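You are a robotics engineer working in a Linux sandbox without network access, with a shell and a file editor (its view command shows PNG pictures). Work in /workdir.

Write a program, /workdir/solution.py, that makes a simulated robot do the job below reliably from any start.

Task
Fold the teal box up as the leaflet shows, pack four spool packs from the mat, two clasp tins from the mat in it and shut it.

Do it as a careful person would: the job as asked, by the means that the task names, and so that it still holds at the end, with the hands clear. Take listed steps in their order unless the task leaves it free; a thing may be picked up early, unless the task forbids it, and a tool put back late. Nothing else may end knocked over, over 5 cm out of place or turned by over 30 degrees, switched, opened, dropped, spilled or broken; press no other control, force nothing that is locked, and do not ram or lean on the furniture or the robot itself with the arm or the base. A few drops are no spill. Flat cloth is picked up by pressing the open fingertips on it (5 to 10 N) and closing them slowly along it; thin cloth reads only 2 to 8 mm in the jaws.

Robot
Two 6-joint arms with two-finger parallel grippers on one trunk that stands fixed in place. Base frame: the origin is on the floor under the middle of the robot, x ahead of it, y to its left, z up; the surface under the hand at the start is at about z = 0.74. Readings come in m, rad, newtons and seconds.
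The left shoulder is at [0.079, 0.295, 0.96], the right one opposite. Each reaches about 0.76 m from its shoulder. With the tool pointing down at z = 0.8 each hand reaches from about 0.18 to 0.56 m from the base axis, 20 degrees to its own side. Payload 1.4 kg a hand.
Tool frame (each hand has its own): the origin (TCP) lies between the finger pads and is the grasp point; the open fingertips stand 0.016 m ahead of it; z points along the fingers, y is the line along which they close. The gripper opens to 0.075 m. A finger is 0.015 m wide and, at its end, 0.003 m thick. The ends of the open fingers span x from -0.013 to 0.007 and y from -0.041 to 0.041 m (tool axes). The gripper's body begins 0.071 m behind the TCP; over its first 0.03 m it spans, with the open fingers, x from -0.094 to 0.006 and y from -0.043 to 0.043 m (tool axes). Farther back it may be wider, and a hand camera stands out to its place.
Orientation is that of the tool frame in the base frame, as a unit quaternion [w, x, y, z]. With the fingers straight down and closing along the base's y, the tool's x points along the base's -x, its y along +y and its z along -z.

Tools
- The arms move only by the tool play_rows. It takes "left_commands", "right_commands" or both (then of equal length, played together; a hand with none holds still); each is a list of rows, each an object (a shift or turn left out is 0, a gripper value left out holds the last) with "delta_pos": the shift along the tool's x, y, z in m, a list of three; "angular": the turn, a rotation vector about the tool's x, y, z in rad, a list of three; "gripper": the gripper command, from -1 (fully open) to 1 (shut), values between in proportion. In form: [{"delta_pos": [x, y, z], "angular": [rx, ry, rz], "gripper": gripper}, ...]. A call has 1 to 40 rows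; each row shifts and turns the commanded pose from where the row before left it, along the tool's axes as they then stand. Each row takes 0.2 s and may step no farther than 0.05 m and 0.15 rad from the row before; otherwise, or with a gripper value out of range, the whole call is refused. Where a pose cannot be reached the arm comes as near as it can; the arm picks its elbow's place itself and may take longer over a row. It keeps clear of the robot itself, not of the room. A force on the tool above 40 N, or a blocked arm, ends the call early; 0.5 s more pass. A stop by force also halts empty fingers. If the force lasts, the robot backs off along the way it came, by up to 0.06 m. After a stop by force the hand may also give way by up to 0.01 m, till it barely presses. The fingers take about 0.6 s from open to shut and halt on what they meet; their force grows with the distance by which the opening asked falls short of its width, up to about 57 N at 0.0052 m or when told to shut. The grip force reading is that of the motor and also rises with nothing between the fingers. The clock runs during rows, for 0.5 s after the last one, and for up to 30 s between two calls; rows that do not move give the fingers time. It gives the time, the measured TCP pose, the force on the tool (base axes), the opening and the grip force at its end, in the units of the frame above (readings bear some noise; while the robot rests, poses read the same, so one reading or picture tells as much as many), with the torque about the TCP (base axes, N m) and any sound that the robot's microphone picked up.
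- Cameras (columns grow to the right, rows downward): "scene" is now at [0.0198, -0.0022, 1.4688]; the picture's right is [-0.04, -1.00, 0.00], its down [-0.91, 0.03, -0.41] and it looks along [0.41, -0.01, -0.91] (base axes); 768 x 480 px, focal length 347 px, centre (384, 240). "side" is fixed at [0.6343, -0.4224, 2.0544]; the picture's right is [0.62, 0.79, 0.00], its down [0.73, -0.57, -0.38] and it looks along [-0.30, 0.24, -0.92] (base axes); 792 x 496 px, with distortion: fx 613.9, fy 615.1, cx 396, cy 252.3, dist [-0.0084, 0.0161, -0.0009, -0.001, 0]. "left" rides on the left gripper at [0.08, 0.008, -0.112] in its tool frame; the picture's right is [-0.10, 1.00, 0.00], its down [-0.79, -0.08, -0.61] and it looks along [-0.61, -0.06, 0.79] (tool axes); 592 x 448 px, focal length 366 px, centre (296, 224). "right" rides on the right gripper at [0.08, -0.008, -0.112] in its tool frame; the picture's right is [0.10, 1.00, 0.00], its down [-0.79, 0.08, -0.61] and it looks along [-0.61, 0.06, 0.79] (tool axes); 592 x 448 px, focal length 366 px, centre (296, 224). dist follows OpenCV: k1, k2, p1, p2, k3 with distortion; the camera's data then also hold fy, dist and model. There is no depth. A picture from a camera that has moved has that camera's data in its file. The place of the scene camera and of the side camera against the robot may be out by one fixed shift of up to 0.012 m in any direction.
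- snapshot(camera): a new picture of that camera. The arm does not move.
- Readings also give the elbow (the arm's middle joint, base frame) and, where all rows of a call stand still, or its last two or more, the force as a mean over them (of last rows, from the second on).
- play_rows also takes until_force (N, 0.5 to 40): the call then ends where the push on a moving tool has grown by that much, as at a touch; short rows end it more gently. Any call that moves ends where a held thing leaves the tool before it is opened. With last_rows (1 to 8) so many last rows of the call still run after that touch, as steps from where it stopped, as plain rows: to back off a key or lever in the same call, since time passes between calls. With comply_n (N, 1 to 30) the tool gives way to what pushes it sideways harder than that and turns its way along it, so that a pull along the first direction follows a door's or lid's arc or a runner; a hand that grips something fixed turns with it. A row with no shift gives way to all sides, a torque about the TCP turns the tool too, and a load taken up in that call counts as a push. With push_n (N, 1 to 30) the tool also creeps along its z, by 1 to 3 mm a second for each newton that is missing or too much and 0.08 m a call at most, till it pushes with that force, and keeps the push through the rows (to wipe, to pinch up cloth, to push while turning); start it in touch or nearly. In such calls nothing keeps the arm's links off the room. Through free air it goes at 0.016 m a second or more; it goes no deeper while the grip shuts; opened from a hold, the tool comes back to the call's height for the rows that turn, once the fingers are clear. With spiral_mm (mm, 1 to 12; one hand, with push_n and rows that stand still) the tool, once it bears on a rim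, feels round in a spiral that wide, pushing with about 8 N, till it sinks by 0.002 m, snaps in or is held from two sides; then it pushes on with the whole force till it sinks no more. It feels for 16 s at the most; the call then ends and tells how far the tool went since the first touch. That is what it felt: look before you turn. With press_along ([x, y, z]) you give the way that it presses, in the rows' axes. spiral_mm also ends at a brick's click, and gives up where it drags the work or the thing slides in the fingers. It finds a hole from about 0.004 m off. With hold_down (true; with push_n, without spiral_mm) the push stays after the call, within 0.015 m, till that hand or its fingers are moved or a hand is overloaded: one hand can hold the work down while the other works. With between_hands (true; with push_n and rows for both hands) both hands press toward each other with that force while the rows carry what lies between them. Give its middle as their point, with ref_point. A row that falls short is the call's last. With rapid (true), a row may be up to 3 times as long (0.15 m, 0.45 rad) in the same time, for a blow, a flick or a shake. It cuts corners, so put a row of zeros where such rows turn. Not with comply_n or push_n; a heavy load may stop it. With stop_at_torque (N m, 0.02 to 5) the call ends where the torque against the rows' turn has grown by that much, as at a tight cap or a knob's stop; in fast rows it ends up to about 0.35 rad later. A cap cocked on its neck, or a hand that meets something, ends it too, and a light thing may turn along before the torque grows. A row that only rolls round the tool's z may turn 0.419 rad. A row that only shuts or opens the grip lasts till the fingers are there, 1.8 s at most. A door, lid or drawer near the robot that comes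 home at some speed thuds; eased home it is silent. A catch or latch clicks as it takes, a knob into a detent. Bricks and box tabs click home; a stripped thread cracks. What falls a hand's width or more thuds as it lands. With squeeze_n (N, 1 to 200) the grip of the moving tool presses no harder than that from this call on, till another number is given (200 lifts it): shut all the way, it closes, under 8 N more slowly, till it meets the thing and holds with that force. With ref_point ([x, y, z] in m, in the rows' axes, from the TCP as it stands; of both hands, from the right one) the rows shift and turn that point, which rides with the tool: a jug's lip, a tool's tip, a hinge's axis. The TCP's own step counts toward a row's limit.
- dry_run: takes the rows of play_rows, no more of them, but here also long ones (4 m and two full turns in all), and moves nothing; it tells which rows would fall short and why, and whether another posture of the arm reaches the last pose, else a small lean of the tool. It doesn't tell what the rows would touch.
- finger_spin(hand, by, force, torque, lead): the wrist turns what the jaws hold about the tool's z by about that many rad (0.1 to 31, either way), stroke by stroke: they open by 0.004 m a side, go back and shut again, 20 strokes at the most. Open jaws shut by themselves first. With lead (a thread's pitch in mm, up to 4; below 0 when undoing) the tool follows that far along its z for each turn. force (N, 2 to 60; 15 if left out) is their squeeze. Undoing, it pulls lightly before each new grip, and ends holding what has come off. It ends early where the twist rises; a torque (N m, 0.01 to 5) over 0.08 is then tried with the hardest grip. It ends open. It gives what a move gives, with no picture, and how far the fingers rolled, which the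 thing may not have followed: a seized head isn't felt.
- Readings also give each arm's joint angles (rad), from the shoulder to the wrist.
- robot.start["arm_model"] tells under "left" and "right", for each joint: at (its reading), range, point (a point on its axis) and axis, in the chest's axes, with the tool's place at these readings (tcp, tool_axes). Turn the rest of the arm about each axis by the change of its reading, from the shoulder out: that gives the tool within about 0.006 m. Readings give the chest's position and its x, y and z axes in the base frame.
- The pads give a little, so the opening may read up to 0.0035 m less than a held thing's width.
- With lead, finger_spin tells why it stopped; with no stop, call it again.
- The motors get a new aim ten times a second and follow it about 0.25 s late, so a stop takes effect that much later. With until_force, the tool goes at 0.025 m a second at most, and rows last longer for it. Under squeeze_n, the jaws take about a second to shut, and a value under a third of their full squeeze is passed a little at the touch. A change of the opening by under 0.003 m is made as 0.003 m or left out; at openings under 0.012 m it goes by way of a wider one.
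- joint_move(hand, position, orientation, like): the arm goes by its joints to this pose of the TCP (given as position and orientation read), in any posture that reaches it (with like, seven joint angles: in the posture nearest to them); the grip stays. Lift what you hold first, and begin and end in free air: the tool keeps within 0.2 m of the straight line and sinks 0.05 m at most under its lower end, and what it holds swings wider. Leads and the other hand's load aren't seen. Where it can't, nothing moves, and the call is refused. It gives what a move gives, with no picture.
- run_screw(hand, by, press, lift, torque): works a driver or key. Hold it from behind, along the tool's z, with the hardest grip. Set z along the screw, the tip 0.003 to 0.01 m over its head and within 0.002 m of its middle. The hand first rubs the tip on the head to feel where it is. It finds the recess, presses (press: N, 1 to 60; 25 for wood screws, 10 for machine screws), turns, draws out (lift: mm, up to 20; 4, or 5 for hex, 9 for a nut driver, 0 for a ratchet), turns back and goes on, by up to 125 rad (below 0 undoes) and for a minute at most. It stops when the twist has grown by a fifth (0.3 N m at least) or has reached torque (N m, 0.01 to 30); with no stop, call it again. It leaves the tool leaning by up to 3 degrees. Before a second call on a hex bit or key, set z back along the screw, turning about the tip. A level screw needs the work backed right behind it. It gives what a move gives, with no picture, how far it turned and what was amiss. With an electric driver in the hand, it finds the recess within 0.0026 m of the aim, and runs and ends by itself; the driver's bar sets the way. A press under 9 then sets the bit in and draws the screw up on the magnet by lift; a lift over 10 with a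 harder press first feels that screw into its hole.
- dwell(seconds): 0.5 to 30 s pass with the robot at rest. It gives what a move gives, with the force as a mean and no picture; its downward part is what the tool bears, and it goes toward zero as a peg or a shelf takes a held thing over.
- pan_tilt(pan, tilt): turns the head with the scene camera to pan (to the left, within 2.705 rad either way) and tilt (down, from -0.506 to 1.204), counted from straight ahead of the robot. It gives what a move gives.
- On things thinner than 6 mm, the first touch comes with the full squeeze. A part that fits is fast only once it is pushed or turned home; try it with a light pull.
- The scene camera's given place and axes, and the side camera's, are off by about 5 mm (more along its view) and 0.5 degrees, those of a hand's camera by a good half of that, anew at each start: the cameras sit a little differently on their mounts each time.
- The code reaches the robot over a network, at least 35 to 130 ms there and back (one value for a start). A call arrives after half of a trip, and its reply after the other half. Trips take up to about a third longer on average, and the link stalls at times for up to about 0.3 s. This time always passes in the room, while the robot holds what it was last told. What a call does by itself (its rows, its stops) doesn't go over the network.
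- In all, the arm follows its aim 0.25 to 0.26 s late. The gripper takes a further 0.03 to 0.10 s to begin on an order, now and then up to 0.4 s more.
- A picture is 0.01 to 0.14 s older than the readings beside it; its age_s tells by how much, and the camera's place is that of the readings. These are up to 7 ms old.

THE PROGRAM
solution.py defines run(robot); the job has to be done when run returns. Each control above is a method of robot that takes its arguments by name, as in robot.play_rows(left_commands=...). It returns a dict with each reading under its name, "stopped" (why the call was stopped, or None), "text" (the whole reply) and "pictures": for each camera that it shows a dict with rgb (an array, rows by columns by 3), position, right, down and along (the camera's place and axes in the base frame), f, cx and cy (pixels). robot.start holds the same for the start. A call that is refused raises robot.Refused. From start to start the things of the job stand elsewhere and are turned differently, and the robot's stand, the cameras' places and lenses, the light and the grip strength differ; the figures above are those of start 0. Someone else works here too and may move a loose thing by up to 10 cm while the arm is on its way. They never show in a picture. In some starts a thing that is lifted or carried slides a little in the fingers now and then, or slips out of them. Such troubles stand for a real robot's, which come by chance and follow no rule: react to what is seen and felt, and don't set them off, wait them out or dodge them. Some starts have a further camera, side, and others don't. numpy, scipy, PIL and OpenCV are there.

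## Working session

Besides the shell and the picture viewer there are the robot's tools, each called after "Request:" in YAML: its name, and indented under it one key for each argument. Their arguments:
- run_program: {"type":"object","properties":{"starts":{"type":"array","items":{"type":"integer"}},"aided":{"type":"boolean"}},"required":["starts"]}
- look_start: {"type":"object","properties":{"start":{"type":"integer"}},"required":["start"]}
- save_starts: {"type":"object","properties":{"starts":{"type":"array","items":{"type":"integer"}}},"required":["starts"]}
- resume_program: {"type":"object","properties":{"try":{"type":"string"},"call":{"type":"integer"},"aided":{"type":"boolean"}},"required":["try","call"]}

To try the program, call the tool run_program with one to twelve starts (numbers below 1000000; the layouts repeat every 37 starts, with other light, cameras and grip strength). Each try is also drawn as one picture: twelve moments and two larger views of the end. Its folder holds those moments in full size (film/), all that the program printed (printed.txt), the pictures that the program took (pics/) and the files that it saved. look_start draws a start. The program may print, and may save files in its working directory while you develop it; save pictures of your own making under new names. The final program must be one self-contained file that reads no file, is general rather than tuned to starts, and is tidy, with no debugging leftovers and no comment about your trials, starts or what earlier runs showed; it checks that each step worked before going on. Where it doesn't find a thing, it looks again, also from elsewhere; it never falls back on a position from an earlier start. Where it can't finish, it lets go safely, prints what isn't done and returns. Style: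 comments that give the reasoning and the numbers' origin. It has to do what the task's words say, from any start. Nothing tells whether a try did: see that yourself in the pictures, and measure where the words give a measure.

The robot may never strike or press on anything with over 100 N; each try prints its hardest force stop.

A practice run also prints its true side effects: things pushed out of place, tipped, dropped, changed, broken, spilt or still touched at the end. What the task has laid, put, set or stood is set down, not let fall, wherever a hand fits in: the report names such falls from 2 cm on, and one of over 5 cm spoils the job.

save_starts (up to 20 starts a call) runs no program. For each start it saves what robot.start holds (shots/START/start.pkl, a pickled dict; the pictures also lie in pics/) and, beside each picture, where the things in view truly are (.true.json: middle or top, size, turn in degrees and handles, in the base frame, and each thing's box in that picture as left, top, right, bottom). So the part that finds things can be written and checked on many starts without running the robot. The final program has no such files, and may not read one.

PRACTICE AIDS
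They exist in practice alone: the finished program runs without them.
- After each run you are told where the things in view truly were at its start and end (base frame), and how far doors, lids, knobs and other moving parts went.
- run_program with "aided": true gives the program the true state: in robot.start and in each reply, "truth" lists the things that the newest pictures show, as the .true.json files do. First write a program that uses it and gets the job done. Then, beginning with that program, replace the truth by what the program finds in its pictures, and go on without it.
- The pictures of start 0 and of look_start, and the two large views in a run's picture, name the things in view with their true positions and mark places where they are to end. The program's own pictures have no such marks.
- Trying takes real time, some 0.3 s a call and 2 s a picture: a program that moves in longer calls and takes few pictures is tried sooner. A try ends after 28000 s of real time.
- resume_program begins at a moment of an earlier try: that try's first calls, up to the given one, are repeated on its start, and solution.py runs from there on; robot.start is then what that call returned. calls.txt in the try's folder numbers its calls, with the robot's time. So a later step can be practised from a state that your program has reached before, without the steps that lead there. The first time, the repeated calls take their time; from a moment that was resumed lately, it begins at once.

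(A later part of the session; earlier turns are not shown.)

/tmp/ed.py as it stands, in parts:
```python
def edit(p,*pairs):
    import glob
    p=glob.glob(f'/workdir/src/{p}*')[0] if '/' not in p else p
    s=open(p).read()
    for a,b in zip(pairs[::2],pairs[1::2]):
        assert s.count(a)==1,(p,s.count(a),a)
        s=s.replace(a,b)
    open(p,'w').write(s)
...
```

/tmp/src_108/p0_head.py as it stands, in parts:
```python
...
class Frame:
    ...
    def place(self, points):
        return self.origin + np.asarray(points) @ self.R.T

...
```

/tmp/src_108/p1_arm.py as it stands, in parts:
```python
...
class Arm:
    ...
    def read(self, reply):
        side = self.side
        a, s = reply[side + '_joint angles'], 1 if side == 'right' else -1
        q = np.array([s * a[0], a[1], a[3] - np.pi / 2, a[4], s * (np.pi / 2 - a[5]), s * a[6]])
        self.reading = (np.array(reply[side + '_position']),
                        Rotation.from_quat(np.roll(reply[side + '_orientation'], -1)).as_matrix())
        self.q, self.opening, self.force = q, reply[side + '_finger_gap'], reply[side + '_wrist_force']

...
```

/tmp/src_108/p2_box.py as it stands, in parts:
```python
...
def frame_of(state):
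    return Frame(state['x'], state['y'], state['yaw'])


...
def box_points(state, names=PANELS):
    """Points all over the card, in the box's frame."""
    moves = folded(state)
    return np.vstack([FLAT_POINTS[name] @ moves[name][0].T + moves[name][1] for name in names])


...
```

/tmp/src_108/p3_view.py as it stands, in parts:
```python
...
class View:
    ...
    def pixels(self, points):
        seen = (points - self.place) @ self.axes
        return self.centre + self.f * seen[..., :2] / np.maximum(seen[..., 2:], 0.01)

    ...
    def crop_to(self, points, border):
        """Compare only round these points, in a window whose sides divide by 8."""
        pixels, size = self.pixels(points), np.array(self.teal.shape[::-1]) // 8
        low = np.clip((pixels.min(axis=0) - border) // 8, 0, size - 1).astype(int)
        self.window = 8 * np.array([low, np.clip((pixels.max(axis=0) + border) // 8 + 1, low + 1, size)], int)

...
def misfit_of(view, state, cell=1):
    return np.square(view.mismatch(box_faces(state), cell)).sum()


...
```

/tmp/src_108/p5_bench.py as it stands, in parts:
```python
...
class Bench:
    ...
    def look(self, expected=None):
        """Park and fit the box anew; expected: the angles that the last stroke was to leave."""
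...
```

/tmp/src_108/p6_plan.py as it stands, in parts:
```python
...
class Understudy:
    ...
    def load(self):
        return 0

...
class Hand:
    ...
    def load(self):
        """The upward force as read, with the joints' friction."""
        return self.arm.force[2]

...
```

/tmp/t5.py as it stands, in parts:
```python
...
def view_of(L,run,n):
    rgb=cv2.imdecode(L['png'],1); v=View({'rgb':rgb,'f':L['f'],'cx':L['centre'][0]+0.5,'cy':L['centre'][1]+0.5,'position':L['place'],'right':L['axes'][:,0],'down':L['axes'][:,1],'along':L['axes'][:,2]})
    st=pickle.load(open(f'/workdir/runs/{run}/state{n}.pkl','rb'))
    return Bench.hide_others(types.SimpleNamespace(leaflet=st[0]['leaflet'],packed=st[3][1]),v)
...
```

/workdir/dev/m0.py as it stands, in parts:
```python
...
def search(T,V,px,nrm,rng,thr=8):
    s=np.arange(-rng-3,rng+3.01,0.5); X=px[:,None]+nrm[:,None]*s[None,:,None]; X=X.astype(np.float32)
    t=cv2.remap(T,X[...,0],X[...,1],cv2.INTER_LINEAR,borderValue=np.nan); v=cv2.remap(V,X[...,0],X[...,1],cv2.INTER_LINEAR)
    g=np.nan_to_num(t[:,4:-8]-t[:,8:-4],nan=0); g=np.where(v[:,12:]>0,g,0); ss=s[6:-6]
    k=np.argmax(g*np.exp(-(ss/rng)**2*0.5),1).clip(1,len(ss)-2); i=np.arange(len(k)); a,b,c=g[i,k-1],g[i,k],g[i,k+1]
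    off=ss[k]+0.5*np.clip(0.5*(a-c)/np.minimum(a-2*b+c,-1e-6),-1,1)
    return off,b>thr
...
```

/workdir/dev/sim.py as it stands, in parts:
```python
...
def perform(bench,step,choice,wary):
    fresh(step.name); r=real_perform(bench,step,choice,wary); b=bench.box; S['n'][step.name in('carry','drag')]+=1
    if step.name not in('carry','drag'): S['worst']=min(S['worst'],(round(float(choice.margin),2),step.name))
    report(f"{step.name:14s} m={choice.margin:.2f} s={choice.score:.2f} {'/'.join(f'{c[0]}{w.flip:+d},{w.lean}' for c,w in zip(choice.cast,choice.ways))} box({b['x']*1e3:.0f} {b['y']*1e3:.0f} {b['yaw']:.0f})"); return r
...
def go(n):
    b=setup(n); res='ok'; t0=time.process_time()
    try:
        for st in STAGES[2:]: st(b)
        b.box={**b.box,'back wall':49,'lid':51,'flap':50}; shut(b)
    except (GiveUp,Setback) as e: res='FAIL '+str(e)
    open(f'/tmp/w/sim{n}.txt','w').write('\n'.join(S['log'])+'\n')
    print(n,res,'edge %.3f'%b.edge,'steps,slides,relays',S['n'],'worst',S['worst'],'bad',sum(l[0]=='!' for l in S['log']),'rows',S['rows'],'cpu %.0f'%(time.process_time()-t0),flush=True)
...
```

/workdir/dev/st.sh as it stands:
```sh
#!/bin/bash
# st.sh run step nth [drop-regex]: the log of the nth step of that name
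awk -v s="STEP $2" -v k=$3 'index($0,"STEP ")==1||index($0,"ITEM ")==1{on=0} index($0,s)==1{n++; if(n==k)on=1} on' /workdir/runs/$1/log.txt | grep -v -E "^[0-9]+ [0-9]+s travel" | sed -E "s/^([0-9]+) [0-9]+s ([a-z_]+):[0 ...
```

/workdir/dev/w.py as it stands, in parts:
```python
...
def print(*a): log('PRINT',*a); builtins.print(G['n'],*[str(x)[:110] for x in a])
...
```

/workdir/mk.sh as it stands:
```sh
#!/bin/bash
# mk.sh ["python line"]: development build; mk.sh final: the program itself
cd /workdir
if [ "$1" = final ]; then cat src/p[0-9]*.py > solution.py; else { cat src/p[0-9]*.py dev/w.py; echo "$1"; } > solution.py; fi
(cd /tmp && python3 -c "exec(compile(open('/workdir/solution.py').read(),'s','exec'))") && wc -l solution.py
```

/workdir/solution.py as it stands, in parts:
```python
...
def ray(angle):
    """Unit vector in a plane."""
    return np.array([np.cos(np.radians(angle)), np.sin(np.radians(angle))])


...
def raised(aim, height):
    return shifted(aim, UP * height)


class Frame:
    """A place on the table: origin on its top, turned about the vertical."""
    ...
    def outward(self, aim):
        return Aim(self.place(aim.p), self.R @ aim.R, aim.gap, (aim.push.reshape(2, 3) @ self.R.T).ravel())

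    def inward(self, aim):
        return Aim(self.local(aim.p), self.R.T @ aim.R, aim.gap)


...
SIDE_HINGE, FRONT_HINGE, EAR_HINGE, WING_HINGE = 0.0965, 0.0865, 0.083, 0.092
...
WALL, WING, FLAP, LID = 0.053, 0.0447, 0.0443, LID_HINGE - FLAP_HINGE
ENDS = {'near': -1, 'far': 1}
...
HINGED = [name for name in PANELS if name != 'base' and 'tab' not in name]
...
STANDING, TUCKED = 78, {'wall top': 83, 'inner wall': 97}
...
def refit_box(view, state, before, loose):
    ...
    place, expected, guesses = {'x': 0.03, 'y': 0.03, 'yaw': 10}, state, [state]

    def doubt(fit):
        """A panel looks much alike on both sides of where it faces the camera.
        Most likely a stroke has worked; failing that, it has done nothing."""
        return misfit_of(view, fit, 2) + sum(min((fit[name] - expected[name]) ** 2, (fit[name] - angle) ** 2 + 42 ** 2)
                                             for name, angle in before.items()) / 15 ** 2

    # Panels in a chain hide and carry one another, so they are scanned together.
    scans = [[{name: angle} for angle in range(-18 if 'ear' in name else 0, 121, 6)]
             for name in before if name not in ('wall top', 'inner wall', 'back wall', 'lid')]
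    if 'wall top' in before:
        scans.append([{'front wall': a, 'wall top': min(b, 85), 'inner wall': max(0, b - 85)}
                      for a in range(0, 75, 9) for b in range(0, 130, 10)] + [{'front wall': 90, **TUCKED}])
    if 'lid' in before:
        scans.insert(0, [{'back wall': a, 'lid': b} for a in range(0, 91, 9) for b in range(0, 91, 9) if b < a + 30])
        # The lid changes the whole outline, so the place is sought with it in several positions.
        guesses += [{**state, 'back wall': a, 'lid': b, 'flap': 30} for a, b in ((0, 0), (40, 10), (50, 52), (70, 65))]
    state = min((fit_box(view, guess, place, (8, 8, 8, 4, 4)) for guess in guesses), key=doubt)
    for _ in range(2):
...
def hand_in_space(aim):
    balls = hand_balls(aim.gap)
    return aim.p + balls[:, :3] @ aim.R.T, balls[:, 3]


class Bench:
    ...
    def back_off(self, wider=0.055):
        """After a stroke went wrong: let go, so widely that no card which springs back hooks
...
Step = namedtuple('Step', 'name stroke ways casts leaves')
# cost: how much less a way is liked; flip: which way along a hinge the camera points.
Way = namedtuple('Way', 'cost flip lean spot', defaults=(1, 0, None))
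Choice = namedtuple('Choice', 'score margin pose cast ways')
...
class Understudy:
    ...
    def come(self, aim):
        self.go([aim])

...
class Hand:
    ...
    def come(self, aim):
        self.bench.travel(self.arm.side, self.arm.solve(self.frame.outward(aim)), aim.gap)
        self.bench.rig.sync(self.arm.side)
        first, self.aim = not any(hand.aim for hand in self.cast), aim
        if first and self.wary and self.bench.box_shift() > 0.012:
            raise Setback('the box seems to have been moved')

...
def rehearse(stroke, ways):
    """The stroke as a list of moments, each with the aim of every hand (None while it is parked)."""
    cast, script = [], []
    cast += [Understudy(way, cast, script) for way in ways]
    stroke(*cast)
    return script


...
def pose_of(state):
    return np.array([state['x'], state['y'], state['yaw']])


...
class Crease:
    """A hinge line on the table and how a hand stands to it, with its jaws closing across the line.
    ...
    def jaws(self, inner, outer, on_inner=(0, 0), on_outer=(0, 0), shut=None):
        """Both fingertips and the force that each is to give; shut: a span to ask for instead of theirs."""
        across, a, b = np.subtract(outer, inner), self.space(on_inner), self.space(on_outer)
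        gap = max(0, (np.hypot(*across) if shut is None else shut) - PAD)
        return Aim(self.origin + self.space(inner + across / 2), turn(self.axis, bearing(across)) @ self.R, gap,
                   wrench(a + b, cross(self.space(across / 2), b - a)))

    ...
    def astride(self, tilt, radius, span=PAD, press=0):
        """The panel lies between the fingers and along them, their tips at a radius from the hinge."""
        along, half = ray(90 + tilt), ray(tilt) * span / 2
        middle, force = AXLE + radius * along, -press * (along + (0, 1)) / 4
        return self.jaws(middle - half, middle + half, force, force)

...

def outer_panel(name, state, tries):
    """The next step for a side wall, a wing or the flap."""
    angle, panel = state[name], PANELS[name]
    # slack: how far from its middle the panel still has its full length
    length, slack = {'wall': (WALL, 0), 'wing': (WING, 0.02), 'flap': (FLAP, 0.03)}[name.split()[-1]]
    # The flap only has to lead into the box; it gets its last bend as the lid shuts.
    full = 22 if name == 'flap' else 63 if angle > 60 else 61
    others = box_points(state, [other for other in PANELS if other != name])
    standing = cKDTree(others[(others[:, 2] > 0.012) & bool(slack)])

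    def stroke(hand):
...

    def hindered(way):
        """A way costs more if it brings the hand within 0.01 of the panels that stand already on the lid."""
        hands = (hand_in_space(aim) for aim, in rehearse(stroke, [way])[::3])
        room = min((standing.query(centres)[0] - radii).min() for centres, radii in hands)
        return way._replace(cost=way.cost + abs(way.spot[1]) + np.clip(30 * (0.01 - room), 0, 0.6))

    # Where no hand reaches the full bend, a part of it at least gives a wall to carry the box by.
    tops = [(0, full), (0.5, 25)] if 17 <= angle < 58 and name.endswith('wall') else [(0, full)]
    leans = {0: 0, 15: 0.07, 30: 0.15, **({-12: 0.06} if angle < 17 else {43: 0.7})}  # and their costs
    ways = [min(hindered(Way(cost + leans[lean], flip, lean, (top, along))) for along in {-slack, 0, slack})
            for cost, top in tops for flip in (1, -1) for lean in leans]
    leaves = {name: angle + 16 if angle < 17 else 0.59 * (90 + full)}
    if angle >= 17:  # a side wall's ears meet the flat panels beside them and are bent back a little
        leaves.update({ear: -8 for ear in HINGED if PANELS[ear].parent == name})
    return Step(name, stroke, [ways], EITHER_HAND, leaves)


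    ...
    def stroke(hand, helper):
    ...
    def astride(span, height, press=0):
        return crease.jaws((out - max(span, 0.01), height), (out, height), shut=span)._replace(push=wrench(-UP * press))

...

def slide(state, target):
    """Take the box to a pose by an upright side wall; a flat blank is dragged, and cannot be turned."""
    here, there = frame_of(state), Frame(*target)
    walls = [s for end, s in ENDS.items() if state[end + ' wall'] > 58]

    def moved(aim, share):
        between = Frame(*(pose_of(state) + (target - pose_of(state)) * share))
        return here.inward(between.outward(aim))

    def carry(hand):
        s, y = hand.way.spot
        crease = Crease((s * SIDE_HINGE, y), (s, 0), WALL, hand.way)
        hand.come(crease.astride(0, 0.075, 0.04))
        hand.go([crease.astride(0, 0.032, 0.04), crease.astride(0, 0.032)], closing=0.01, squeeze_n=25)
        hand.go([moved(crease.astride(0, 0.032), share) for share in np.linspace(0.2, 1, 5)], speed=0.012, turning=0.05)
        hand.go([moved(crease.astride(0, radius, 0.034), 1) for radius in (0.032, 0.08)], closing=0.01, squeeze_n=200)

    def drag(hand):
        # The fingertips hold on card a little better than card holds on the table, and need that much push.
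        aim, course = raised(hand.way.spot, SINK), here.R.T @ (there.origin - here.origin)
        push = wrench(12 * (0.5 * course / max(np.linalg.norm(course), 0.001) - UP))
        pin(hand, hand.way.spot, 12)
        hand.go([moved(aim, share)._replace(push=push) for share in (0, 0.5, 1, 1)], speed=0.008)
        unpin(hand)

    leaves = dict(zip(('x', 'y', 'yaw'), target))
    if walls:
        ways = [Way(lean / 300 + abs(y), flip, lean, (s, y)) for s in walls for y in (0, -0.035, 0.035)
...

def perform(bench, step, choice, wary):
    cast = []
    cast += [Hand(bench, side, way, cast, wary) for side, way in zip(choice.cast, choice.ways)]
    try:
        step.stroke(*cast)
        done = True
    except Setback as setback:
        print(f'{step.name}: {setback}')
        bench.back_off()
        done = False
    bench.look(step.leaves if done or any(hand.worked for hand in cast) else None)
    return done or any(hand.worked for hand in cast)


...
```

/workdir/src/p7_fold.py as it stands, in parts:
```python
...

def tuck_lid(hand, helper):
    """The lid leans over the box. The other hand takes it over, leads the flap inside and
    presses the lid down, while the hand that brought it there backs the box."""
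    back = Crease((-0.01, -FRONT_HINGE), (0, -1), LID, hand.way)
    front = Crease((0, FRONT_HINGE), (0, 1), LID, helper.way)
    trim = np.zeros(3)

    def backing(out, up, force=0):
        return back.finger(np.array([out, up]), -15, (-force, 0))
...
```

```bash
cd /workdir; cat > /tmp/t12.py <<'E'
exec(open('/tmp/t5.py').read().split("if __name__")[0])
for f in sorted(glob.glob('/workdir/runs/108_*/look*.pkl')):
    run,n=f.split('/')[-2],int(re.search(r'look(\d+)',f)[1])
    est,T,off,L=pickle.load(open(f,'rb'))
    ex=L['expected'] or {}
    if ex.get('near wall',0)<80: continue
    k='near wall'
    v=view_of(L,run,n); v.known=cv2.imdecode(L['known'],0).astype(np.float32); v.crop_to(frame_of(est).place(box_points(est)),56)
    A=np.arange(42,121,6); m=np.array([misfit_of(v,{**est,k:a},2) for a in A])
    print(run[4:],n,'bef %.0f true %.0f est %.0f'%(L['before'][k],T[k],est[k]),'|',' '.join('%4.1f'%x for x in m-m.min()))
    if run.endswith('49') and n==107:
        p=v.pixels(frame_of(est).origin).astype(int); im=cv2.resize(v.rgb[p[1]-70:p[1]+70,p[0]-130:p[0]+130],None,fx=4,fy=4,interpolation=cv2.INTER_CUBIC); cv2.imwrite('/workdir/view/a.png',im[...,::-1])
print(A)
E
python3 /tmp/t12.py
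```

```text
start47 184 bef 23 true 85 est 84 | 253.6 217.0 176.9 130.8 87.5 44.8 13.7  0.0  7.3 13.4 14.6 13.1 11.9 10.5
start49 107 bef 18 true 61 est 111 | 37.5 22.7  8.6  0.0  2.3  6.8  7.3  6.4  5.0  4.0  3.1  2.1  1.5  1.0
start51 149 bef 64 true 87 est 87 | 251.5 223.7 191.4 150.2 106.7 64.8 28.4  2.8  0.0  5.1  8.0  8.7  7.8  5.6
start51 97 bef 19 true 64 est 67 | 87.1 59.7 32.1  8.8  0.0  4.1  8.7  9.4  8.5  7.6  6.6  6.1  5.5  4.9
start54 127 bef 23 true 65 est 63 | 35.3 20.8  7.7  0.0  1.4  5.6  8.0  7.8  7.2  6.7  6.1  5.9  5.6  5.4
start54 146 bef 63 true 87 est 84 | 110.2 70.5 33.6 12.6  9.9  8.5  3.0  0.0  2.7  7.6 10.2 10.8 10.9 11.0
start55 108 bef 24 true 65 est 63 | 170.3 112.1 54.3  7.9  0.0 10.9 17.2 17.8 16.7 15.0 14.3 13.3 12.3 11.4
start55 127 bef 64 true 87 est 85 | 150.0 97.7 46.5 18.1 18.7 13.8  6.2  0.0  3.1  9.1 12.8 14.3 15.0 15.7
start58 106 bef 20 true 65 est 64 | 37.1 25.3 13.6  3.7  0.0  4.6  8.7  8.9  7.7  6.6  5.9  5.1  4.6  4.0
start58 165 bef 66 true 87 est 85 | 178.3 143.0 108.9 74.2 43.8 22.5  7.7  0.0  6.3 14.9 18.2 17.0 16.7 15.7
start60 140 bef 24 true 66 est 62 | 88.1 57.9 28.8  4.7  0.0  6.8 11.0 10.4  9.5  8.8  7.8  7.0  6.3  5.1
start60 150 bef 62 true 86 est 83 | 117.3 70.6 30.8 15.2 16.3 12.6  4.9  0.0  5.0 10.9 13.9 14.5 15.3 16.0
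start63 116 bef 24 true 65 est 67 | 186.0 130.5 77.7 26.2  0.0  2.6  5.1  6.6  5.9  4.6  3.4  2.4  1.8  1.4
start63 135 bef 67 true 87 est 84 | 316.5 272.1 222.6 168.6 117.7 69.3 25.4  0.0  8.0 20.2 23.7 22.6 21.6 19.4
start64 107 bef 25 true 66 est 60 | 125.0 74.1 27.4  0.0  4.9 15.7 21.1 22.0 21.1 20.1 19.5 18.4 17.5 16.8
start64 127 bef 53 true 66 est 60 | 139.5 86.2 35.5  0.0  4.2 15.2 21.0 21.2 20.7 19.6 18.6 17.8 16.9 16.3
start64 147 bef 53 true 66 est 60 | 137.3 83.9 34.8  0.0  4.2 15.3 21.0 21.6 20.7 19.6 18.5 17.7 16.6 16.0
start64 166 bef 61 true 87 est 85 | 97.9 51.3 16.5 10.7  9.3  7.9  3.6  0.0  1.0  4.4  6.7  7.3  8.3  9.1
start69 152 bef 22 true 65 est 67 | 61.3 42.2 23.5  7.6  0.0  5.6  7.1  7.6  7.3  7.0  5.8  5.2  4.7  3.9
start69 171 bef 66 true 87 est 85 | 191.2 153.7 116.2 80.8 51.7 27.9  8.5  0.0  5.8 16.9 19.9 19.6 18.4 18.6
start71 120 bef 25 true 66 est 61 | 62.5 39.6 17.5  0.0  0.2  6.6 10.1 10.4  9.8  9.0  8.5  7.9  7.5  7.1
start71 139 bef 62 true 66 est 62 | 82.7 52.0 24.2  1.5  0.0  5.8  9.5 10.0  9.5  8.9  8.2  7.8  7.7  7.0
start71 167 bef 52 true 52 est 53 | 22.9  5.8  0.0 12.7 43.1 82.4 123.7 165.6 204.1 213.8 209.4 207.9 207.8 207.1
start71 212 bef 53 true 80 est 81 | 198.7 172.0 138.2 102.1 62.5 27.1  1.3  0.0 23.3 27.5 24.9 24.5 24.0 23.4
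start71 222 bef 81 true 88 est 90 | 260.7 234.2 200.3 163.6 126.3 86.6 45.4 13.8  0.0  4.3  9.2  7.8  8.0  8.0
start72 106 bef 23 true 65 est 62 | 146.9 96.1 44.5  3.6  0.0 14.0 20.0 19.5 17.9 16.5 15.3 13.9 13.2 12.1
start72 170 bef 53 true 66 est 63 | 168.7 113.2 57.4 10.9  0.0 14.5 21.8 21.1 19.1 17.3 16.4 14.7 13.6 12.6
start72 189 bef 66 true 87 est 84 | 357.3 303.7 248.0 187.8 127.9 75.0 26.5  0.0 10.0 22.0 24.8 24.5 23.0 20.1
[ 42  48  54  60  66  72  78  84  90  96 102 108 114 120]
```

```bash
cd /workdir; cat > /tmp/e1.py <<'E'
exec(open('/tmp/ed.py').read())
edit('p3', """        return misfit_of(view, fit, 2) + sum(min((fit[name] - expected[name]) ** 2, (fit[name] - angle) ** 2 + 42 ** 2)
                                             for name, angle in before.items()) / 15 ** 2
""", """        idle = 18 if 'near wall' in before else 42  # the near wall's cut edge faces the camera and tells well
        return misfit_of(view, fit, 2) + sum(min((fit[name] - expected[name]) ** 2, (fit[name] - angle) ** 2 + idle ** 2)
                                             for name, angle in before.items()) / 15 ** 2
""",
"range(-18 if 'ear' in name else 0, 121, 6)]", "range(-18 if name.endswith(' ear') else 0, 97, 6)]",
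"""    # Panels in a chain hide and carry one another, so they are scanned together.
    scans = [[{name: angle} for angle in range(-18 if name.endswith(' ear') else 0, 97, 6)]
             for name in before if name not in ('wall top', 'inner wall', 'back wall', 'lid')]
""", """    # No crease rests much beyond a right angle. Panels in a chain hide one another, so they are scanned together.
    scans = [[{name: angle} for angle in range(-18 if name.endswith(' ear') else 0, 97, 6)]
             for name in before if name not in ('wall top', 'inner wall', 'back wall', 'lid')]
""")
edit('p6', """# cost: how much less a way is liked; flip: which way along a hinge the camera points.
Way = namedtuple('Way', 'cost flip lean spot', defaults=(1, 0, None))""",
"""# cost: how much less a way is liked; flip: which way along a hinge the camera points;
# leaves: what comes out otherwise than the step says.
Way = namedtuple('Way', 'cost flip lean spot leaves', defaults=(1, 0, None, {}))""")
edit('p9', """    bench.look(step.leaves if done or any(hand.worked for hand in cast) else None)
    return done or any(hand.worked for hand in cast)
""", """    begun = any(hand.worked for hand in cast)
    bench.look({**step.leaves, **choice.ways[0].leaves} if begun else None)
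    return begun
""", """        step.stroke(*cast)
        done = True
""", """        step.stroke(*cast)
""", """        bench.back_off()
        done = False
""", """        bench.back_off()
""", """def perform(bench, step, choice, wary):
""", """def perform(bench, step, choice, wary):
    \"\"\"Do a step and look at what it left. Tells whether the stroke was begun at all.\"\"\"
""")
edit('p7', """    tops = [(0, full), (0.5, 25)] if 17 <= angle < 58 and name.endswith('wall') else [(0, full)]
""", """    bends = [(0, full, {})] + [(0.5, 25, {name: 65})] * bool(17 <= angle < 58 and name.endswith('wall'))
""", """    ways = [min(hindered(Way(cost + leans[lean], flip, lean, (top, along))) for along in {-slack, 0, slack})
            for cost, top in tops for flip in (1, -1) for lean in leans]
""", """    ways = [min(hindered(Way(cost + leans[lean], flip, lean, (top, along), rest)) for along in {-slack, 0, slack})
            for cost, top, rest in bends for flip in (1, -1) for lean in leans]
""", """        hands = (hand_in_space(aim) for aim, in rehearse(stroke, [way])[::3])
        room = min((standing.query(centres)[0] - radii).min() for centres, radii in hands)
        return way._replace(cost=way.cost + abs(way.spot[1]) + np.clip(30 * (0.01 - room), 0, 0.6))
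""", """        room = hand_room(standing, rehearse(stroke, [way])[::3])
        return way._replace(cost=way.cost + abs(way.spot[1]) + np.clip(30 * (0.01 - room), 0, 0.6))
""", """def outer_panel(name, state, tries):
""", """def hand_room(card, script):
    \"\"\"How near to these points of the card a one-handed stroke brings the hand.\"\"\"
    return min((card.query(centres)[0] - radii).min() for aim, in script for centres, radii in [hand_in_space(aim)])


def outer_panel(name, state, tries):
""")
between('p7', "def slide(state, target):", "    def drag(hand):", '''def slide(state, target):
    """Take the box to a pose by an upright side wall; a flat blank is dragged, and cannot be turned."""
    here, there = frame_of(state), Frame(*target)
    walls = [end for end in ENDS if state[end + ' wall'] > 58]

    def moved(aim, share):
        between = Frame(*(pose_of(state) + (target - pose_of(state)) * share))
        return here.inward(between.outward(aim))

    def carry(hand):
        end, y = hand.way.spot
        crease = Crease((ENDS[end] * SIDE_HINGE, y), (ENDS[end], 0), WALL, hand.way)
        held, out = crease.astride(0, 0.032), WALL * ray(state[end + ' wall'])[0]  # the wall may still lean out
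        around = crease.jaws((-0.02, held.p[2]), (out + 0.02, held.p[2]))
        hand.come(raised(around, 0.043))
        hand.go([around, held], closing=0.01, squeeze_n=25)
        hand.go([moved(held, share) for share in np.linspace(0.2, 1, 5)], speed=0.012, turning=0.05)
        hand.go([moved(raised(around, height), 1) for height in (0, 0.048)], closing=0.01, squeeze_n=200)

''')
E
python3 /tmp/e1.py; ./mk.sh final; cat > /tmp/t13.py <<'E'
exec(open('/workdir/solution.py').read())
S={**dict.fromkeys([n for n in HINGED if n.endswith(' ear') or n in('near wall','far wall','front wall')],89.5),**TUCKED,'near wing':89,'far wing':89,'x':.4,'y':-.1,'yaw':0}
for st in ({'back wall':0,'lid':0,'flap':62},{'back wall':34,'lid':0,'flap':62},{'back wall':50,'lid':52,'flap':45},{'back wall':60,'lid':60,'flap':60},{'back wall':75,'lid':70,'flap':45}):
    s={**S,**st}; step=slide(s,pose_of(s)); card=cKDTree(box_points(s,['lid','flap','near wing','far wing']))
    print(st)
    for y in (-.035,0,.035):
        print('  y',y,[(flip,lean,round(1e3*hand_room(card,rehearse(step.stroke,[Way(0,flip,lean,('near',y))])[:3]))) for flip in(1,-1) for lean in (-20,0,22,40)])
E
python3 /tmp/t13.py; cat /tmp/ed.py; cat dev/sim.py | head -70
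```

```text
2470 solution.py
{'back wall': 0, 'lid': 0, 'flap': 62}
  y -0.035 [(1, -20, 49), (1, 0, 85), (1, 22, 102), (1, 40, 105), (-1, -20, 106), (-1, 0, 104), (-1, 22, 62), (-1, 40, 15)]
  y 0 [(1, -20, 68), (1, 0, 109), (1, 22, 134), (1, 40, 138), (-1, -20, 139), (-1, 0, 135), (-1, 22, 79), (-1, 40, 32)]
  y 0.035 [(1, -20, 92), (1, 0, 133), (1, 22, 165), (1, 40, 172), (-1, -20, 173), (-1, 0, 156), (-1, 22, 98), (-1, 40, 51)]
{'back wall': 34, 'lid': 0, 'flap': 62}
  y -0.035 [(1, -20, -8), (1, 0, 28), (1, 22, 71), (1, 40, 87), (-1, -20, 91), (-1, 0, 50), (-1, 22, -6), (-1, 40, -18)]
  y 0 [(1, -20, 22), (1, 0, 58), (1, 22, 103), (1, 40, 121), (-1, -20, 123), (-1, 0, 72), (-1, 22, 14), (-1, 40, -18)]
  y 0.035 [(1, -20, 53), (1, 0, 89), (1, 22, 134), (1, 40, 156), (-1, -20, 153), (-1, 0, 100), (-1, 22, 44), (-1, 40, 5)]
{'back wall': 50, 'lid': 52, 'flap': 45}
  y -0.035 [(1, -20, -14), (1, 0, -32), (1, 22, -12), (1, 40, 0), (-1, -20, -19), (-1, 0, -7), (-1, 22, -28), (-1, 40, -16)]
  y 0 [(1, -20, -31), (1, 0, -21), (1, 22, 0), (1, 40, 31), (-1, -20, 0), (-1, 0, -19), (-1, 22, -13), (-1, 40, -38)]
  y 0.035 [(1, -20, -37), (1, 0, -11), (1, 22, 31), (1, 40, 65), (-1, -20, 31), (-1, 0, -17), (-1, 22, -19), (-1, 40, -20)]
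{'back wall': 60, 'lid': 60, 'flap': 60}
  y -0.035 [(1, -20, -8), (1, 0, -13), (1, 22, -13), (1, 40, -14), (-1, -20, -9), (-1, 0, -14), (-1, 22, -16), (-1, 40, -13)]
  y 0 [(1, -20, -13), (1, 0, -17), (1, 22, -16), (1, 40, -3), (-1, -20, -17), (-1, 0, -10), (-1, 22, -16), (-1, 40, -14)]
  y 0.035 [(1, -20, -14), (1, 0, -16), (1, 22, -17), (1, 40, 5), (-1, -20, -5), (-1, 0, -20), (-1, 22, -11), (-1, 40, -26)]
{'back wall': 75, 'lid': 70, 'flap': 45}
  y -0.035 [(1, -20, -4), (1, 0, -5), (1, 22, -6), (1, 40, -14), (-1, -20, -14), (-1, 0, -10), (-1, 22, -5), (-1, 40, -5)]
  y 0 [(1, -20, -5), (1, 0, -7), (1, 22, -13), (1, 40, -13), (-1, -20, -6), (-1, 0, -16), (-1, 22, -10), (-1, 40, -4)]
  y 0.035 [(1, -20, -10), (1, 0, -13), (1, 22, -17), (1, 40, -13), (-1, -20, -6), (-1, 0, -15), (-1, 22, -16), (-1, 40, -9)]
def edit(p,*pairs):
    import glob
    p=glob.glob(f'/workdir/src/{p}*')[0] if '/' not in p else p
    s=open(p).read()
    for a,b in zip(pairs[::2],pairs[1::2]):
        assert s.count(a)==1,(p,s.count(a),a)
        s=s.replace(a,b)
    open(p,'w').write(s)
def between(p,a,b,new):
    import glob
    p=glob.glob(f'/workdir/src/{p}*')[0]
    s=open(p).read(); assert s.count(a)==1,(a,s.count(a)); i=s.index(a); j=s.index(b,i) if b else len(s)
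    open(p,'w').write(s[:i]+new+s[j:])
# planner check: ideal arms, a box that does what each step expects
import sys,os
os.environ['OMP_NUM_THREADS']=os.environ['OPENBLAS_NUM_THREADS']='1'
exec(open('/workdir/dev/lib.py').read()); exec(compile(open('/workdir/src/p9_main.py').read(),'p9_main.py','exec'))
cv2.setNumThreads(1)
class Fake:
    class Refused(Exception): pass
    def __init__(s,n): s.start=pickle.load(open(f'/workdir/shots/{n}/start.pkl','rb'))
S={}
def play(self,steps,carrying=False,**o):
    n=max(map(len,steps.values())); S['rows']+=n; S['calls']+=(n+39)//40
    for k in range(n):
        for side,own in steps.items(): self.arms[side].row(*own[min(k,len(own)-1)])
        if k%3==0 or k==n-1:
            d=apart(*(arm_balls(s,a.q_sent,a.gap) for s,a in self.arms.items())); S['arms']=min(S['arms'],d)
            S['slack']=min(S['slack'],*(joint_slack(self.arms[s].q_wanted) for s in steps))
    for side in steps:
        a=self.arms[side]; a.q=a.q_wanted.copy(); a.opening=a.gap
        if o.get('squeeze_n')==20 and a.gap==0: S['held']=S['kind'].width-0.001
        if S.get('held'):
            if a.gap==0: a.opening=S['held']
            else: S['held']=0
    if S['step'] in('inner wall','tabs'): self.heard+='click'
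Rig.play=play; Rig.sync=lambda s,side:None; Arm.links=lambda s:s.q
Bench.find_items=lambda s,v:None; arrived=lambda b,v,p,l:l; Bench.box_shift=lambda s:0; Bench.picture=lambda s,c:None; Bench.hand_view=lambda s,*a:None
real_pin=pinpoint
def look(s,expected=None):
    before,s.box=s.box,{k:np.float64(v) for k,v in {**s.box,**(expected or {})}.items()}; s.park([before])
Bench.look=look
def travel(s,side,q,gap=None,states=(),wanted=0.02,f=Bench.travel):
    swing=s.rig.swing
    def spy(routes,gap=None):
        arm=s.arms[side]; card=cKDTree(frame_of(s.box).place(box_points(s.box))); last=arm.q_wanted; m=1
        for q in routes[side]:
            for b in np.linspace(last,q,12):
                c,r=hand_in_space(arm.tips_at(b)._replace(gap=max(arm.gap,gap or 0))); m=min(m,(np.minimum(s.room(c),card.query(c)[0])-r).min())
            last=q
        S['free']=min(S['free'],m); swing(routes,gap)
    s.rig.swing=spy; f(s,side,q,gap,states,wanted); s.rig.swing=swing
Bench.travel=travel
def fresh(name): S.update(step=name,arms=1,slack=1,free=1,t=time.process_time())
def report(text):
    bad=S['arms']<0.003 or S['slack']<0.0 or S['free']<0.004
    S['log'].append(f"{'!!' if bad else '  '} {text} arms {S['arms']*1e3:.0f} slack {S['slack']:.2f} free {S['free']*1e3:.0f} plan {S['t']-S['t0']:.1f}s run {time.process_time()-S['t']:.1f}s"); S['t0']=time.process_time()
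real_perform=perform
def perform(bench,step,choice,wary):
    fresh(step.name); r=real_perform(bench,step,choice,wary); b=bench.box; S['n'][step.name in('carry','drag')]+=1
    if step.name not in('carry','drag'): S['worst']=min(S['worst'],(round(float(choice.margin),2),step.name))
    report(f"{step.name:14s} m={choice.margin:.2f} s={choice.score:.2f} {'/'.join(f'{c[0]}{w.flip:+d},{w.lean}' for c,w in zip(choice.cast,choice.ways))} box({b['x']*1e3:.0f} {b['y']*1e3:.0f} {b['yaw']:.0f})"); return r
real_move=move_item
def move_item(bench,t,wary):
    global pinpoint
    fresh('item'); S['kind']=t.start.item.kind; pinpoint=lambda v,item,w:(item,1)
    try: real_move(bench,t,wary)
    finally: pinpoint=real_pin
    bench.items.remove(t.start.item); S['n'][2]+=t.end.item.foot!=BOARD
    if t.end.item.foot!=BOARD: bench.items.append(t.end.item)
    report(f"{t.start.item.kind.name} {t.side} lean {t.lean} s={t.score:.2f} m={t.start.margin:.2f}/{t.end.margin:.2f} ({t.start.item.x*1e3:.0f} {t.start.item.y*1e3:.0f})->({t.end.item.x*1e3:.0f} {t.end.item.y*1e3:.0f}){' relay' if t.end.item.foot!=BOARD else ''}")
def setup(n):
    S.update(rows=0,calls=0,log=[],n=[0,0,0],worst=(9,''),t0=time.process_time()); fresh('')
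    b=Bench(Fake(n)); T=things(n); g=lambda k:[t for t in T if t['name']==k]; t=g('teal box')[0]
    for a in b.arms.values(): a.errors=USUAL_ERRORS.copy()
    b.box={**dict.fromkeys(HINGED,0),'x':t['centre'][0],'y':t['centre'][1],'yaw':t['yaw']%360-180}
    F=pickle.load(open('/workdir/dev/furniture.pkl','rb'))[n]; b.edge,b.leaflet=F[:2]
    m=true_mat(T); b.mat=Item(DARK_MAT,*m['centre'][:2],m['yaw'],0)
    b.items=[Item(k,*t['centre'][:2],t['yaw']%180,MAT) for k,_ in ORDER for t in g(k.name)]
    b.rig.swing({side:[PARKED[side]] for side in SIDES}); return b
def go(n):
    b=setup(n); res='ok'; t0=time.process_time()
    try:
```

```bash
cd /workdir; D="fW|nW|ffe|nfe|fbe|nbe|FW|wt|iw|fg|ng"; for a in "108_start71 2" "108_start72 2" "108_start72 3" "108_start54 4" "108_start55 1"; do set -- $a; echo == $a; W=170 dev/st.sh $1 lid $2 "$D" | grep -E "STEP|stand_back|tuck_lid|sweep" | sed -E 's/tuck_lid //; s/ g0.0\/[0-9]+//' | head -21 | tail -18; done
```

```text
== 108_start71 2
816 stand_back_wall R(-12 -75 63) e(-2 -2 -2) F(5 -6 3) [411 -167 -2] BW=90 lid=51 fl=47
817 stand_back_wall L(1 216 80) e(1 1 -1) F(7 -4 -4) [411 -163 -2] BW=90 lid=74 fl=47
820 L(-0 76 176) e(-0 -1 1) g49.6/0 F(-9 11 -4) [411 -163 -2] BW=90 lid=74 fl=47
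821 L(-3 61 136) e(-3 4 -5) g49.6/0 F(-5 8 -1) [411 -163 -2] BW=90 lid=74 fl=47
822 L(-2 62 123) e(-3 7 -7) g36.3/0 F(8 -10 1) [411 -162 -2] BW=90 lid=74 fl=47
823 R(-8 -93 38) e(2 -0 2) F(2 -2 2) [411 -162 -2] BW=85 lid=71 fl=47
824 L(-3 68 109) e(-6 15 -16) g33.3/1 F(8 -7 -0) R(-9 -89 38) e(1 2 2) F(2 -1 2) [411 -163 -2] BW=86 lid=74 fl=60
825 L(-0 63 103) e(-4 16 -18) g30.3/2 F(7 -3 -1) R(-9 -89 37) e(1 2 1) F(0 -3 3) [412 -163 -2] BW=86 lid=76 fl=87
826 L(13 62 104) e(8 15 -8) g27.8/2 F(0 5 5) R(-9 -92 37) e(1 -1 1) F(2 -5 4) [414 -166 -4] BW=86 lid=77 fl=89
827 L(13 62 103) e(15 12 3) g27.8/1 F(1 6 6) R(-8 -92 37) e(2 -1 1) F(2 -3 3) [414 -167 -4] BW=86 lid=78 fl=88
828 L(3 57 87) e(12 5 3) g25.2/2 F(3 5 4) R(-8 -93 36) e(2 -2 1) F(1 -4 3) [414 -167 -4] BW=86 lid=78 fl=112
829 L(-2 61 75) e(8 3 -1) g22.6/4 F(1 3 -4) R(-9 -93 36) e(1 -1 1) F(2 -2 2) [411 -167 -2] BW=87 lid=78 fl=106
831 L(-5 63 70) e(4 0 -1) g18.9/5 F(-0 4 -3) R(-9 -93 36) e(1 -2 1) F(2 -2 2) [410 -167 -2] BW=87 lid=86 fl=109
832 L(-11 76 68) e(-5 -5 0) g47.4/0 F(-7 7 2) R(-10 -83 37) e(-0 8 2) F(1 -2 2) [409 -157 -2] BW=87 lid=87 fl=91
833 L(-12 86 51) e(-8 2 -7) g47.4/0 F(-3 -1 4) R(-11 -82 37) e(-1 9 2) F(2 -2 2) [409 -157 -2] BW=90 lid=87 fl=89
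834 L(-12 86 47) e(-12 2 -7) g47.4/0 F(-9 6 6) R(-11 -82 37) e(-1 9 2) F(2 -2 2) [409 -157 -2] BW=90 lid=87 fl=87
835 L(-11 86 47) e(-15 2 -8) g47.7/1 F(-6 4 7) R(-11 -81 37) e(-1 10 2) F(2 -1 2) [409 -157 -2] BW=90 lid=87 fl=87
836 L(-11 86 47) e(-15 3 -8) g47.7/1 F(-6 4 7) [409 -157 -2] BW=90 lid=87 fl=87
== 108_start72 2
774 stand_back_wall R(-12 -71 64) e(-2 2 -1) F(4 -5 1) [379 -164 -2] BW=90 lid=70 fl=44
775 stand_back_wall L(3 214 81) e(3 -1 -0) F(7 -3 -4) [379 -164 -2] BW=90 lid=70 fl=44
778 L(-1 76 177) e(-1 -1 2) g49.9/0 F(-7 11 -4) [379 -163 -2] BW=90 lid=70 fl=44
779 L(-2 59 139) e(-2 3 -2) g49.9/0 F(-4 6 -0) [379 -163 -2] BW=90 lid=70 fl=44
780 L(-4 62 121) e(-5 6 -7) g36.0/0 F(6 -9 1) [379 -163 -2] BW=90 lid=70 fl=44
781 R(-10 -91 36) e(0 1 1) F(-0 -2 4) [379 -163 -2] BW=85 lid=70 fl=45
782 L(-4 66 110) e(-7 12 -14) g33.1/0 F(6 -7 0) R(-9 -91 37) e(1 0 1) F(1 -2 3) [379 -163 -2] BW=86 lid=74 fl=58
783 L(-4 64 102) e(-9 15 -18) g30.2/2 F(5 -4 -1) R(-9 -91 36) e(1 0 1) F(-0 -4 3) [379 -163 -2] BW=86 lid=74 fl=81
784 L(13 60 107) e(7 13 -5) g27.5/2 F(1 4 6) R(-9 -92 36) e(1 -1 1) F(1 -5 4) [380 -165 -3] BW=86 lid=76 fl=81
785 L(15 63 98) e(15 13 -1) g27.5/1 F(2 5 7) R(-9 -93 36) e(1 -2 0) F(1 -5 3) [381 -166 -4] BW=86 lid=80 fl=74
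786 L(13 63 90) e(21 11 5) g27.5/1 F(3 9 6) R(-9 -94 35) e(1 -3 0) F(-0 -5 2) [381 -167 -4] BW=87 lid=82 fl=68
787 L(9 64 79) e(21 9 3) g22.0/1 F(2 6 -3) R(-10 -96 35) e(0 -5 -1) F(0 -5 2) [379 -168 -3] BW=87 lid=87 fl=50
788 L(8 62 75) e(20 5 7) g22.0/0 F(1 6 -1) R(-10 -96 35) e(0 -5 -1) F(1 -5 4) [379 -168 -3] BW=87 lid=88 fl=41
789 L(-13 77 60) e(-1 0 -3) g47.6/0 F(-5 7 1) R(-11 -87 36) e(-1 4 1) F(-0 -1 2) [375 -160 -1] BW=90 lid=88 fl=40
790 L(-12 78 58) e(-4 -1 3) g47.6/1 F(-2 -0 8) R(-11 -86 36) e(-1 5 1) F(0 -1 3) [375 -160 -1] BW=90 lid=88 fl=34
791 L(-12 78 57) e(-8 -4 8) g47.6/0 F(-2 -2 12) R(-10 -86 36) e(-0 5 1) F(0 -2 1) [375 -160 -1] BW=90 lid=88 fl=36
792 lag65/17 L(-12 77 56) e(-11 -7 9) g47.6/1 F(-6 1 14) R(-10 -86 36) e(-0 5 1) F(0 -2 2) [375 -160 -1] BW=90 lid=88 fl=36
793 lag65/17 L(-12 77 56) e(-11 -6 8) g47.6/1 F(-4 1 14) [375 -160 -1] BW=90 lid=88 fl=36
== 108_start72 3
808 stand_back_wall R(-12 -72 62) e(-2 1 -3) F(5 -5 2) [375 -158 -2] BW=90 lid=72 fl=45
809 stand_back_wall L(2 217 81) e(2 2 0) F(7 -3 -4) [375 -157 -2] BW=90 lid=73 fl=45
812 L(2 76 173) e(2 -1 -2) g49.9/0 F(-8 10 -4) [375 -157 -2] BW=90 lid=73 fl=45
813 L(-1 57 143) e(-1 1 2) g49.9/0 F(1 0 3) [375 -156 -2] BW=90 lid=73 fl=45
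814 L(-3 63 120) e(-3 6 -7) g36.0/0 F(8 -11 1) [375 -156 -2] BW=90 lid=73 fl=45
815 R(-9 -92 36) e(1 -0 1) F(1 -1 2) [375 -156 -2] BW=85 lid=70 fl=45
816 L(-4 66 110) e(-6 12 -13) g33.1/1 F(8 -7 0) R(-9 -90 37) e(1 1 1) F(1 -2 4) [375 -156 -2] BW=85 lid=73 fl=59
817 L(-4 62 105) e(-8 12 -14) g30.4/1 F(8 -4 -1) R(-10 -91 36) e(0 0 1) F(1 -3 3) [375 -156 -2] BW=85 lid=73 fl=82
818 L(12 60 109) e(6 11 -2) g27.5/1 F(1 5 6) R(-10 -91 36) e(0 0 0) F(2 -4 3) [375 -157 -2] BW=86 lid=74 fl=89
819 L(7 59 91) e(7 8 -5) g27.5/1 F(2 3 5) R(-9 -93 35) e(1 -2 0) F(2 -5 5) [377 -159 -3] BW=86 lid=75 fl=102
820 L(7 58 91) e(10 3 5) g27.5/1 F(2 4 6) R(-9 -93 36) e(1 -2 0) F(2 -4 2) [377 -159 -3] BW=86 lid=75 fl=104
821 L(2 63 73) e(9 3 -3) g22.3/3 F(0 3 -4) R(-10 -93 35) e(0 -2 -0) F(1 -3 3) [375 -160 -2] BW=87 lid=83 fl=98
822 L(-1 65 69) e(8 2 -3) g18.6/1 F(-1 5 -3) R(-10 -93 35) e(0 -2 -0) F(1 -2 3) [375 -160 -2] BW=87 lid=83 fl=92
823 L(-6 78 68) e(1 -3 -1) g47.0/0 F(-6 6 2) R(-10 -87 36) e(0 4 1) F(1 -2 2) [374 -154 -2] BW=87 lid=83 fl=92
824 L(-10 88 52) e(-4 4 -6) g47.0/0 F(-0 -1 3) R(-9 -86 37) e(1 5 1) F(2 -2 2) [374 -153 -2] BW=88 lid=83 fl=88
825 L(-11 90 44) e(-8 7 -11) g47.0/0 F(-5 4 4) R(-9 -86 37) e(1 5 1) F(1 -2 3) [374 -153 -2] BW=88 lid=83 fl=86
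826 L(-10 90 44) e(-11 9 -13) g47.0/1 F(-8 4 3) R(-9 -86 37) e(1 5 1) F(1 -2 2) [374 -153 -2] BW=88 lid=83 fl=86
827 L(-10 90 44) e(-11 9 -13) g47.0/1 F(-7 4 5) [374 -153 -2] BW=88 lid=83 fl=86
== 108_start54 4
842 stand_back_wall R(-13 -72 63) e(-3 1 -2) F(-6 -6 5) [369 -11 3] BW=90 lid=55 fl=48
843 stand_back_wall L(-0 215 80) e(-0 -0 -1) F(-0 -3 -5) [369 -10 3] BW=90 lid=74 fl=48
846 L(-2 78 173) e(-2 1 -2) g49.8/0 F(-7 6 -2) [369 -9 3] BW=90 lid=74 fl=48
847 L(-1 58 140) e(-1 1 -0) g49.8/0 F(1 1 3) [369 -9 3] BW=90 lid=74 fl=48
848 L(-3 62 125) e(-3 5 -3) g35.7/0 F(6 -6 -0) [369 -9 3] BW=90 lid=74 fl=48
849 R(-17 -93 34) e(-7 -0 -1) F(-6 -5 3) [369 -9 3] BW=85 lid=69 fl=48
850 L(-4 65 113) e(-6 11 -9) g32.9/1 F(7 -3 1) R(-15 -92 35) e(-5 -1 -1) F(-6 -5 3) [369 -8 3] BW=85 lid=72 fl=59
851 L(-1 61 107) e(-5 10 -9) g30.0/1 F(0 2 5) R(-14 -92 35) e(-4 -1 -0) F(-4 -7 2) [371 -9 2] BW=85 lid=73 fl=86
852 L(3 58 101) e(-1 7 -6) g27.4/2 F(2 4 5) R(-14 -92 35) e(-4 -1 -1) F(-5 -6 3) [373 -10 1] BW=86 lid=74 fl=104
853 L(4 59 94) e(1 5 -2) g27.4/2 F(1 4 5) R(-14 -92 35) e(-4 -1 -1) F(-4 -7 2) [373 -10 1] BW=86 lid=76 fl=106
854 L(4 61 85) e(3 3 0) g27.4/0 F(1 2 5) R(-15 -92 34) e(-5 -1 -1) F(-4 -7 2) [373 -11 1] BW=86 lid=79 fl=107
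855 L(5 64 75) e(6 3 -2) g21.5/3 F(-2 4 -4) R(-14 -91 35) e(-4 -0 -1) F(-6 -5 2) [374 -11 1] BW=87 lid=83 fl=99
857 L(-3 65 68) e(1 1 -4) g20.9/1 F(1 1 -5) R(-14 -92 35) e(-4 -1 -1) F(-3 -5 3) [373 -12 1] BW=87 lid=88 fl=91
858 L(-5 80 66) e(-3 -1 -4) g46.9/0 F(-6 3 2) R(-13 -87 36) e(-3 4 1) F(-3 -3 2) [373 -6 1] BW=87 lid=88 fl=91
859 L(-5 83 57) e(-4 -1 -2) g47.1/0 F(1 -2 5) R(-14 -86 36) e(-4 5 1) F(-3 -3 3) [373 -5 1] BW=88 lid=90 fl=89
860 L(-5 86 49) e(-6 2 -5) g47.1/1 F(0 -2 5) R(-13 -85 37) e(-3 6 1) F(-3 -4 2) [373 -5 1] BW=90 lid=90 fl=88
861 L(-5 87 48) e(-7 3 -7) g47.1/1 F(-6 2 6) R(-13 -85 37) e(-3 6 1) F(-2 -4 2) [373 -5 1] BW=90 lid=90 fl=88
862 L(-5 87 49) e(-7 3 -6) g47.1/1 F(-5 2 5) [373 -5 1] BW=90 lid=90 fl=88
== 108_start55 1
712 sweep_lid L(-37 150 88) e(3 4 -1) F(-2 -1 -6) [465 -49 -8] BW=34 lid=42 fl=60
713 sweep_lid R(-14 6 129) e(-4 5 2) F(1 -2 6) [465 -49 -8] BW=34 lid=54 fl=60
716 L(-2 77 177) e(-2 0 2) g49.8/0 F(-12 6 -5) [465 -49 -8] BW=34 lid=54 fl=60
717 L(0 58 141) e(0 2 1) g49.8/0 F(1 0 4) [465 -49 -8] BW=34 lid=54 fl=60
718 L(-2 62 124) e(-2 6 -4) g36.0/0 F(12 -5 2) [464 -49 -8] BW=34 lid=61 fl=63
719 R(-13 -92 35) e(-3 -0 -0) F(-5 -5 3) [464 -49 -8] BW=90 lid=61 fl=64
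720 L(-2 63 112) e(-3 9 -9) g33.0/0 F(11 -2 1) R(-13 -91 36) e(-3 0 1) F(-4 -6 3) [464 -49 -8] BW=90 lid=66 fl=73
721 L(-1 58 109) e(-3 7 -7) g30.2/0 F(11 -0 0) R(-13 -92 35) e(-3 -1 -0) F(-5 -7 4) [464 -49 -8] BW=88 lid=68 fl=94
722 L(-1 56 107) e(-3 4 1) g27.4/1 F(1 2 5) R(-13 -92 35) e(-3 -1 -0) F(-5 -8 4) [464 -49 -8] BW=88 lid=67 fl=106
723 L(1 58 97) e(-2 1 4) g27.4/2 F(0 4 5) R(-13 -92 35) e(-3 -1 -0) F(-5 -7 2) [465 -49 -8] BW=88 lid=71 fl=108
724 L(1 61 85) e(-2 0 5) g27.4/1 F(0 2 5) R(-13 -92 35) e(-3 -1 -0) F(-6 -7 3) [465 -49 -8] BW=88 lid=76 fl=104
725 L(2 66 68) e(-1 2 -4) g22.1/2 F(-2 4 -3) R(-12 -93 35) e(-2 -2 -0) F(-5 -6 3) [465 -49 -8] BW=88 lid=76 fl=94
726 L(2 67 66) e(0 1 -5) g19.4/1 F(-0 3 -3) R(-12 -93 35) e(-2 -2 -0) F(-5 -6 3) [465 -49 -8] BW=88 lid=76 fl=92
727 L(-2 83 64) e(-3 0 -5) g47.5/0 F(-10 3 1) R(-14 -87 36) e(-4 4 1) F(-4 -5 2) [465 -43 -9] BW=87 lid=76 fl=91
728 L(-2 85 55) e(-4 1 -5) g47.4/0 F(1 -0 4) R(-14 -86 36) e(-4 5 0) F(-4 -4 2) [465 -43 -9] BW=88 lid=76 fl=89
729 L(-3 86 45) e(-5 2 -10) g47.5/1 F(-2 -1 4) R(-14 -86 36) e(-4 5 1) F(-4 -4 2) [465 -43 -9] BW=89 lid=76 fl=87
730 L(-3 86 45) e(-6 2 -13) g47.5/1 F(-9 2 4) R(-14 -86 36) e(-4 5 1) F(-4 -4 2) [465 -43 -9] BW=89 lid=76 fl=87
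731 L(-3 86 44) e(-6 3 -13) g47.5/1 F(-7 1 4) [465 -42 -9] BW=89 lid=76 fl=87
```

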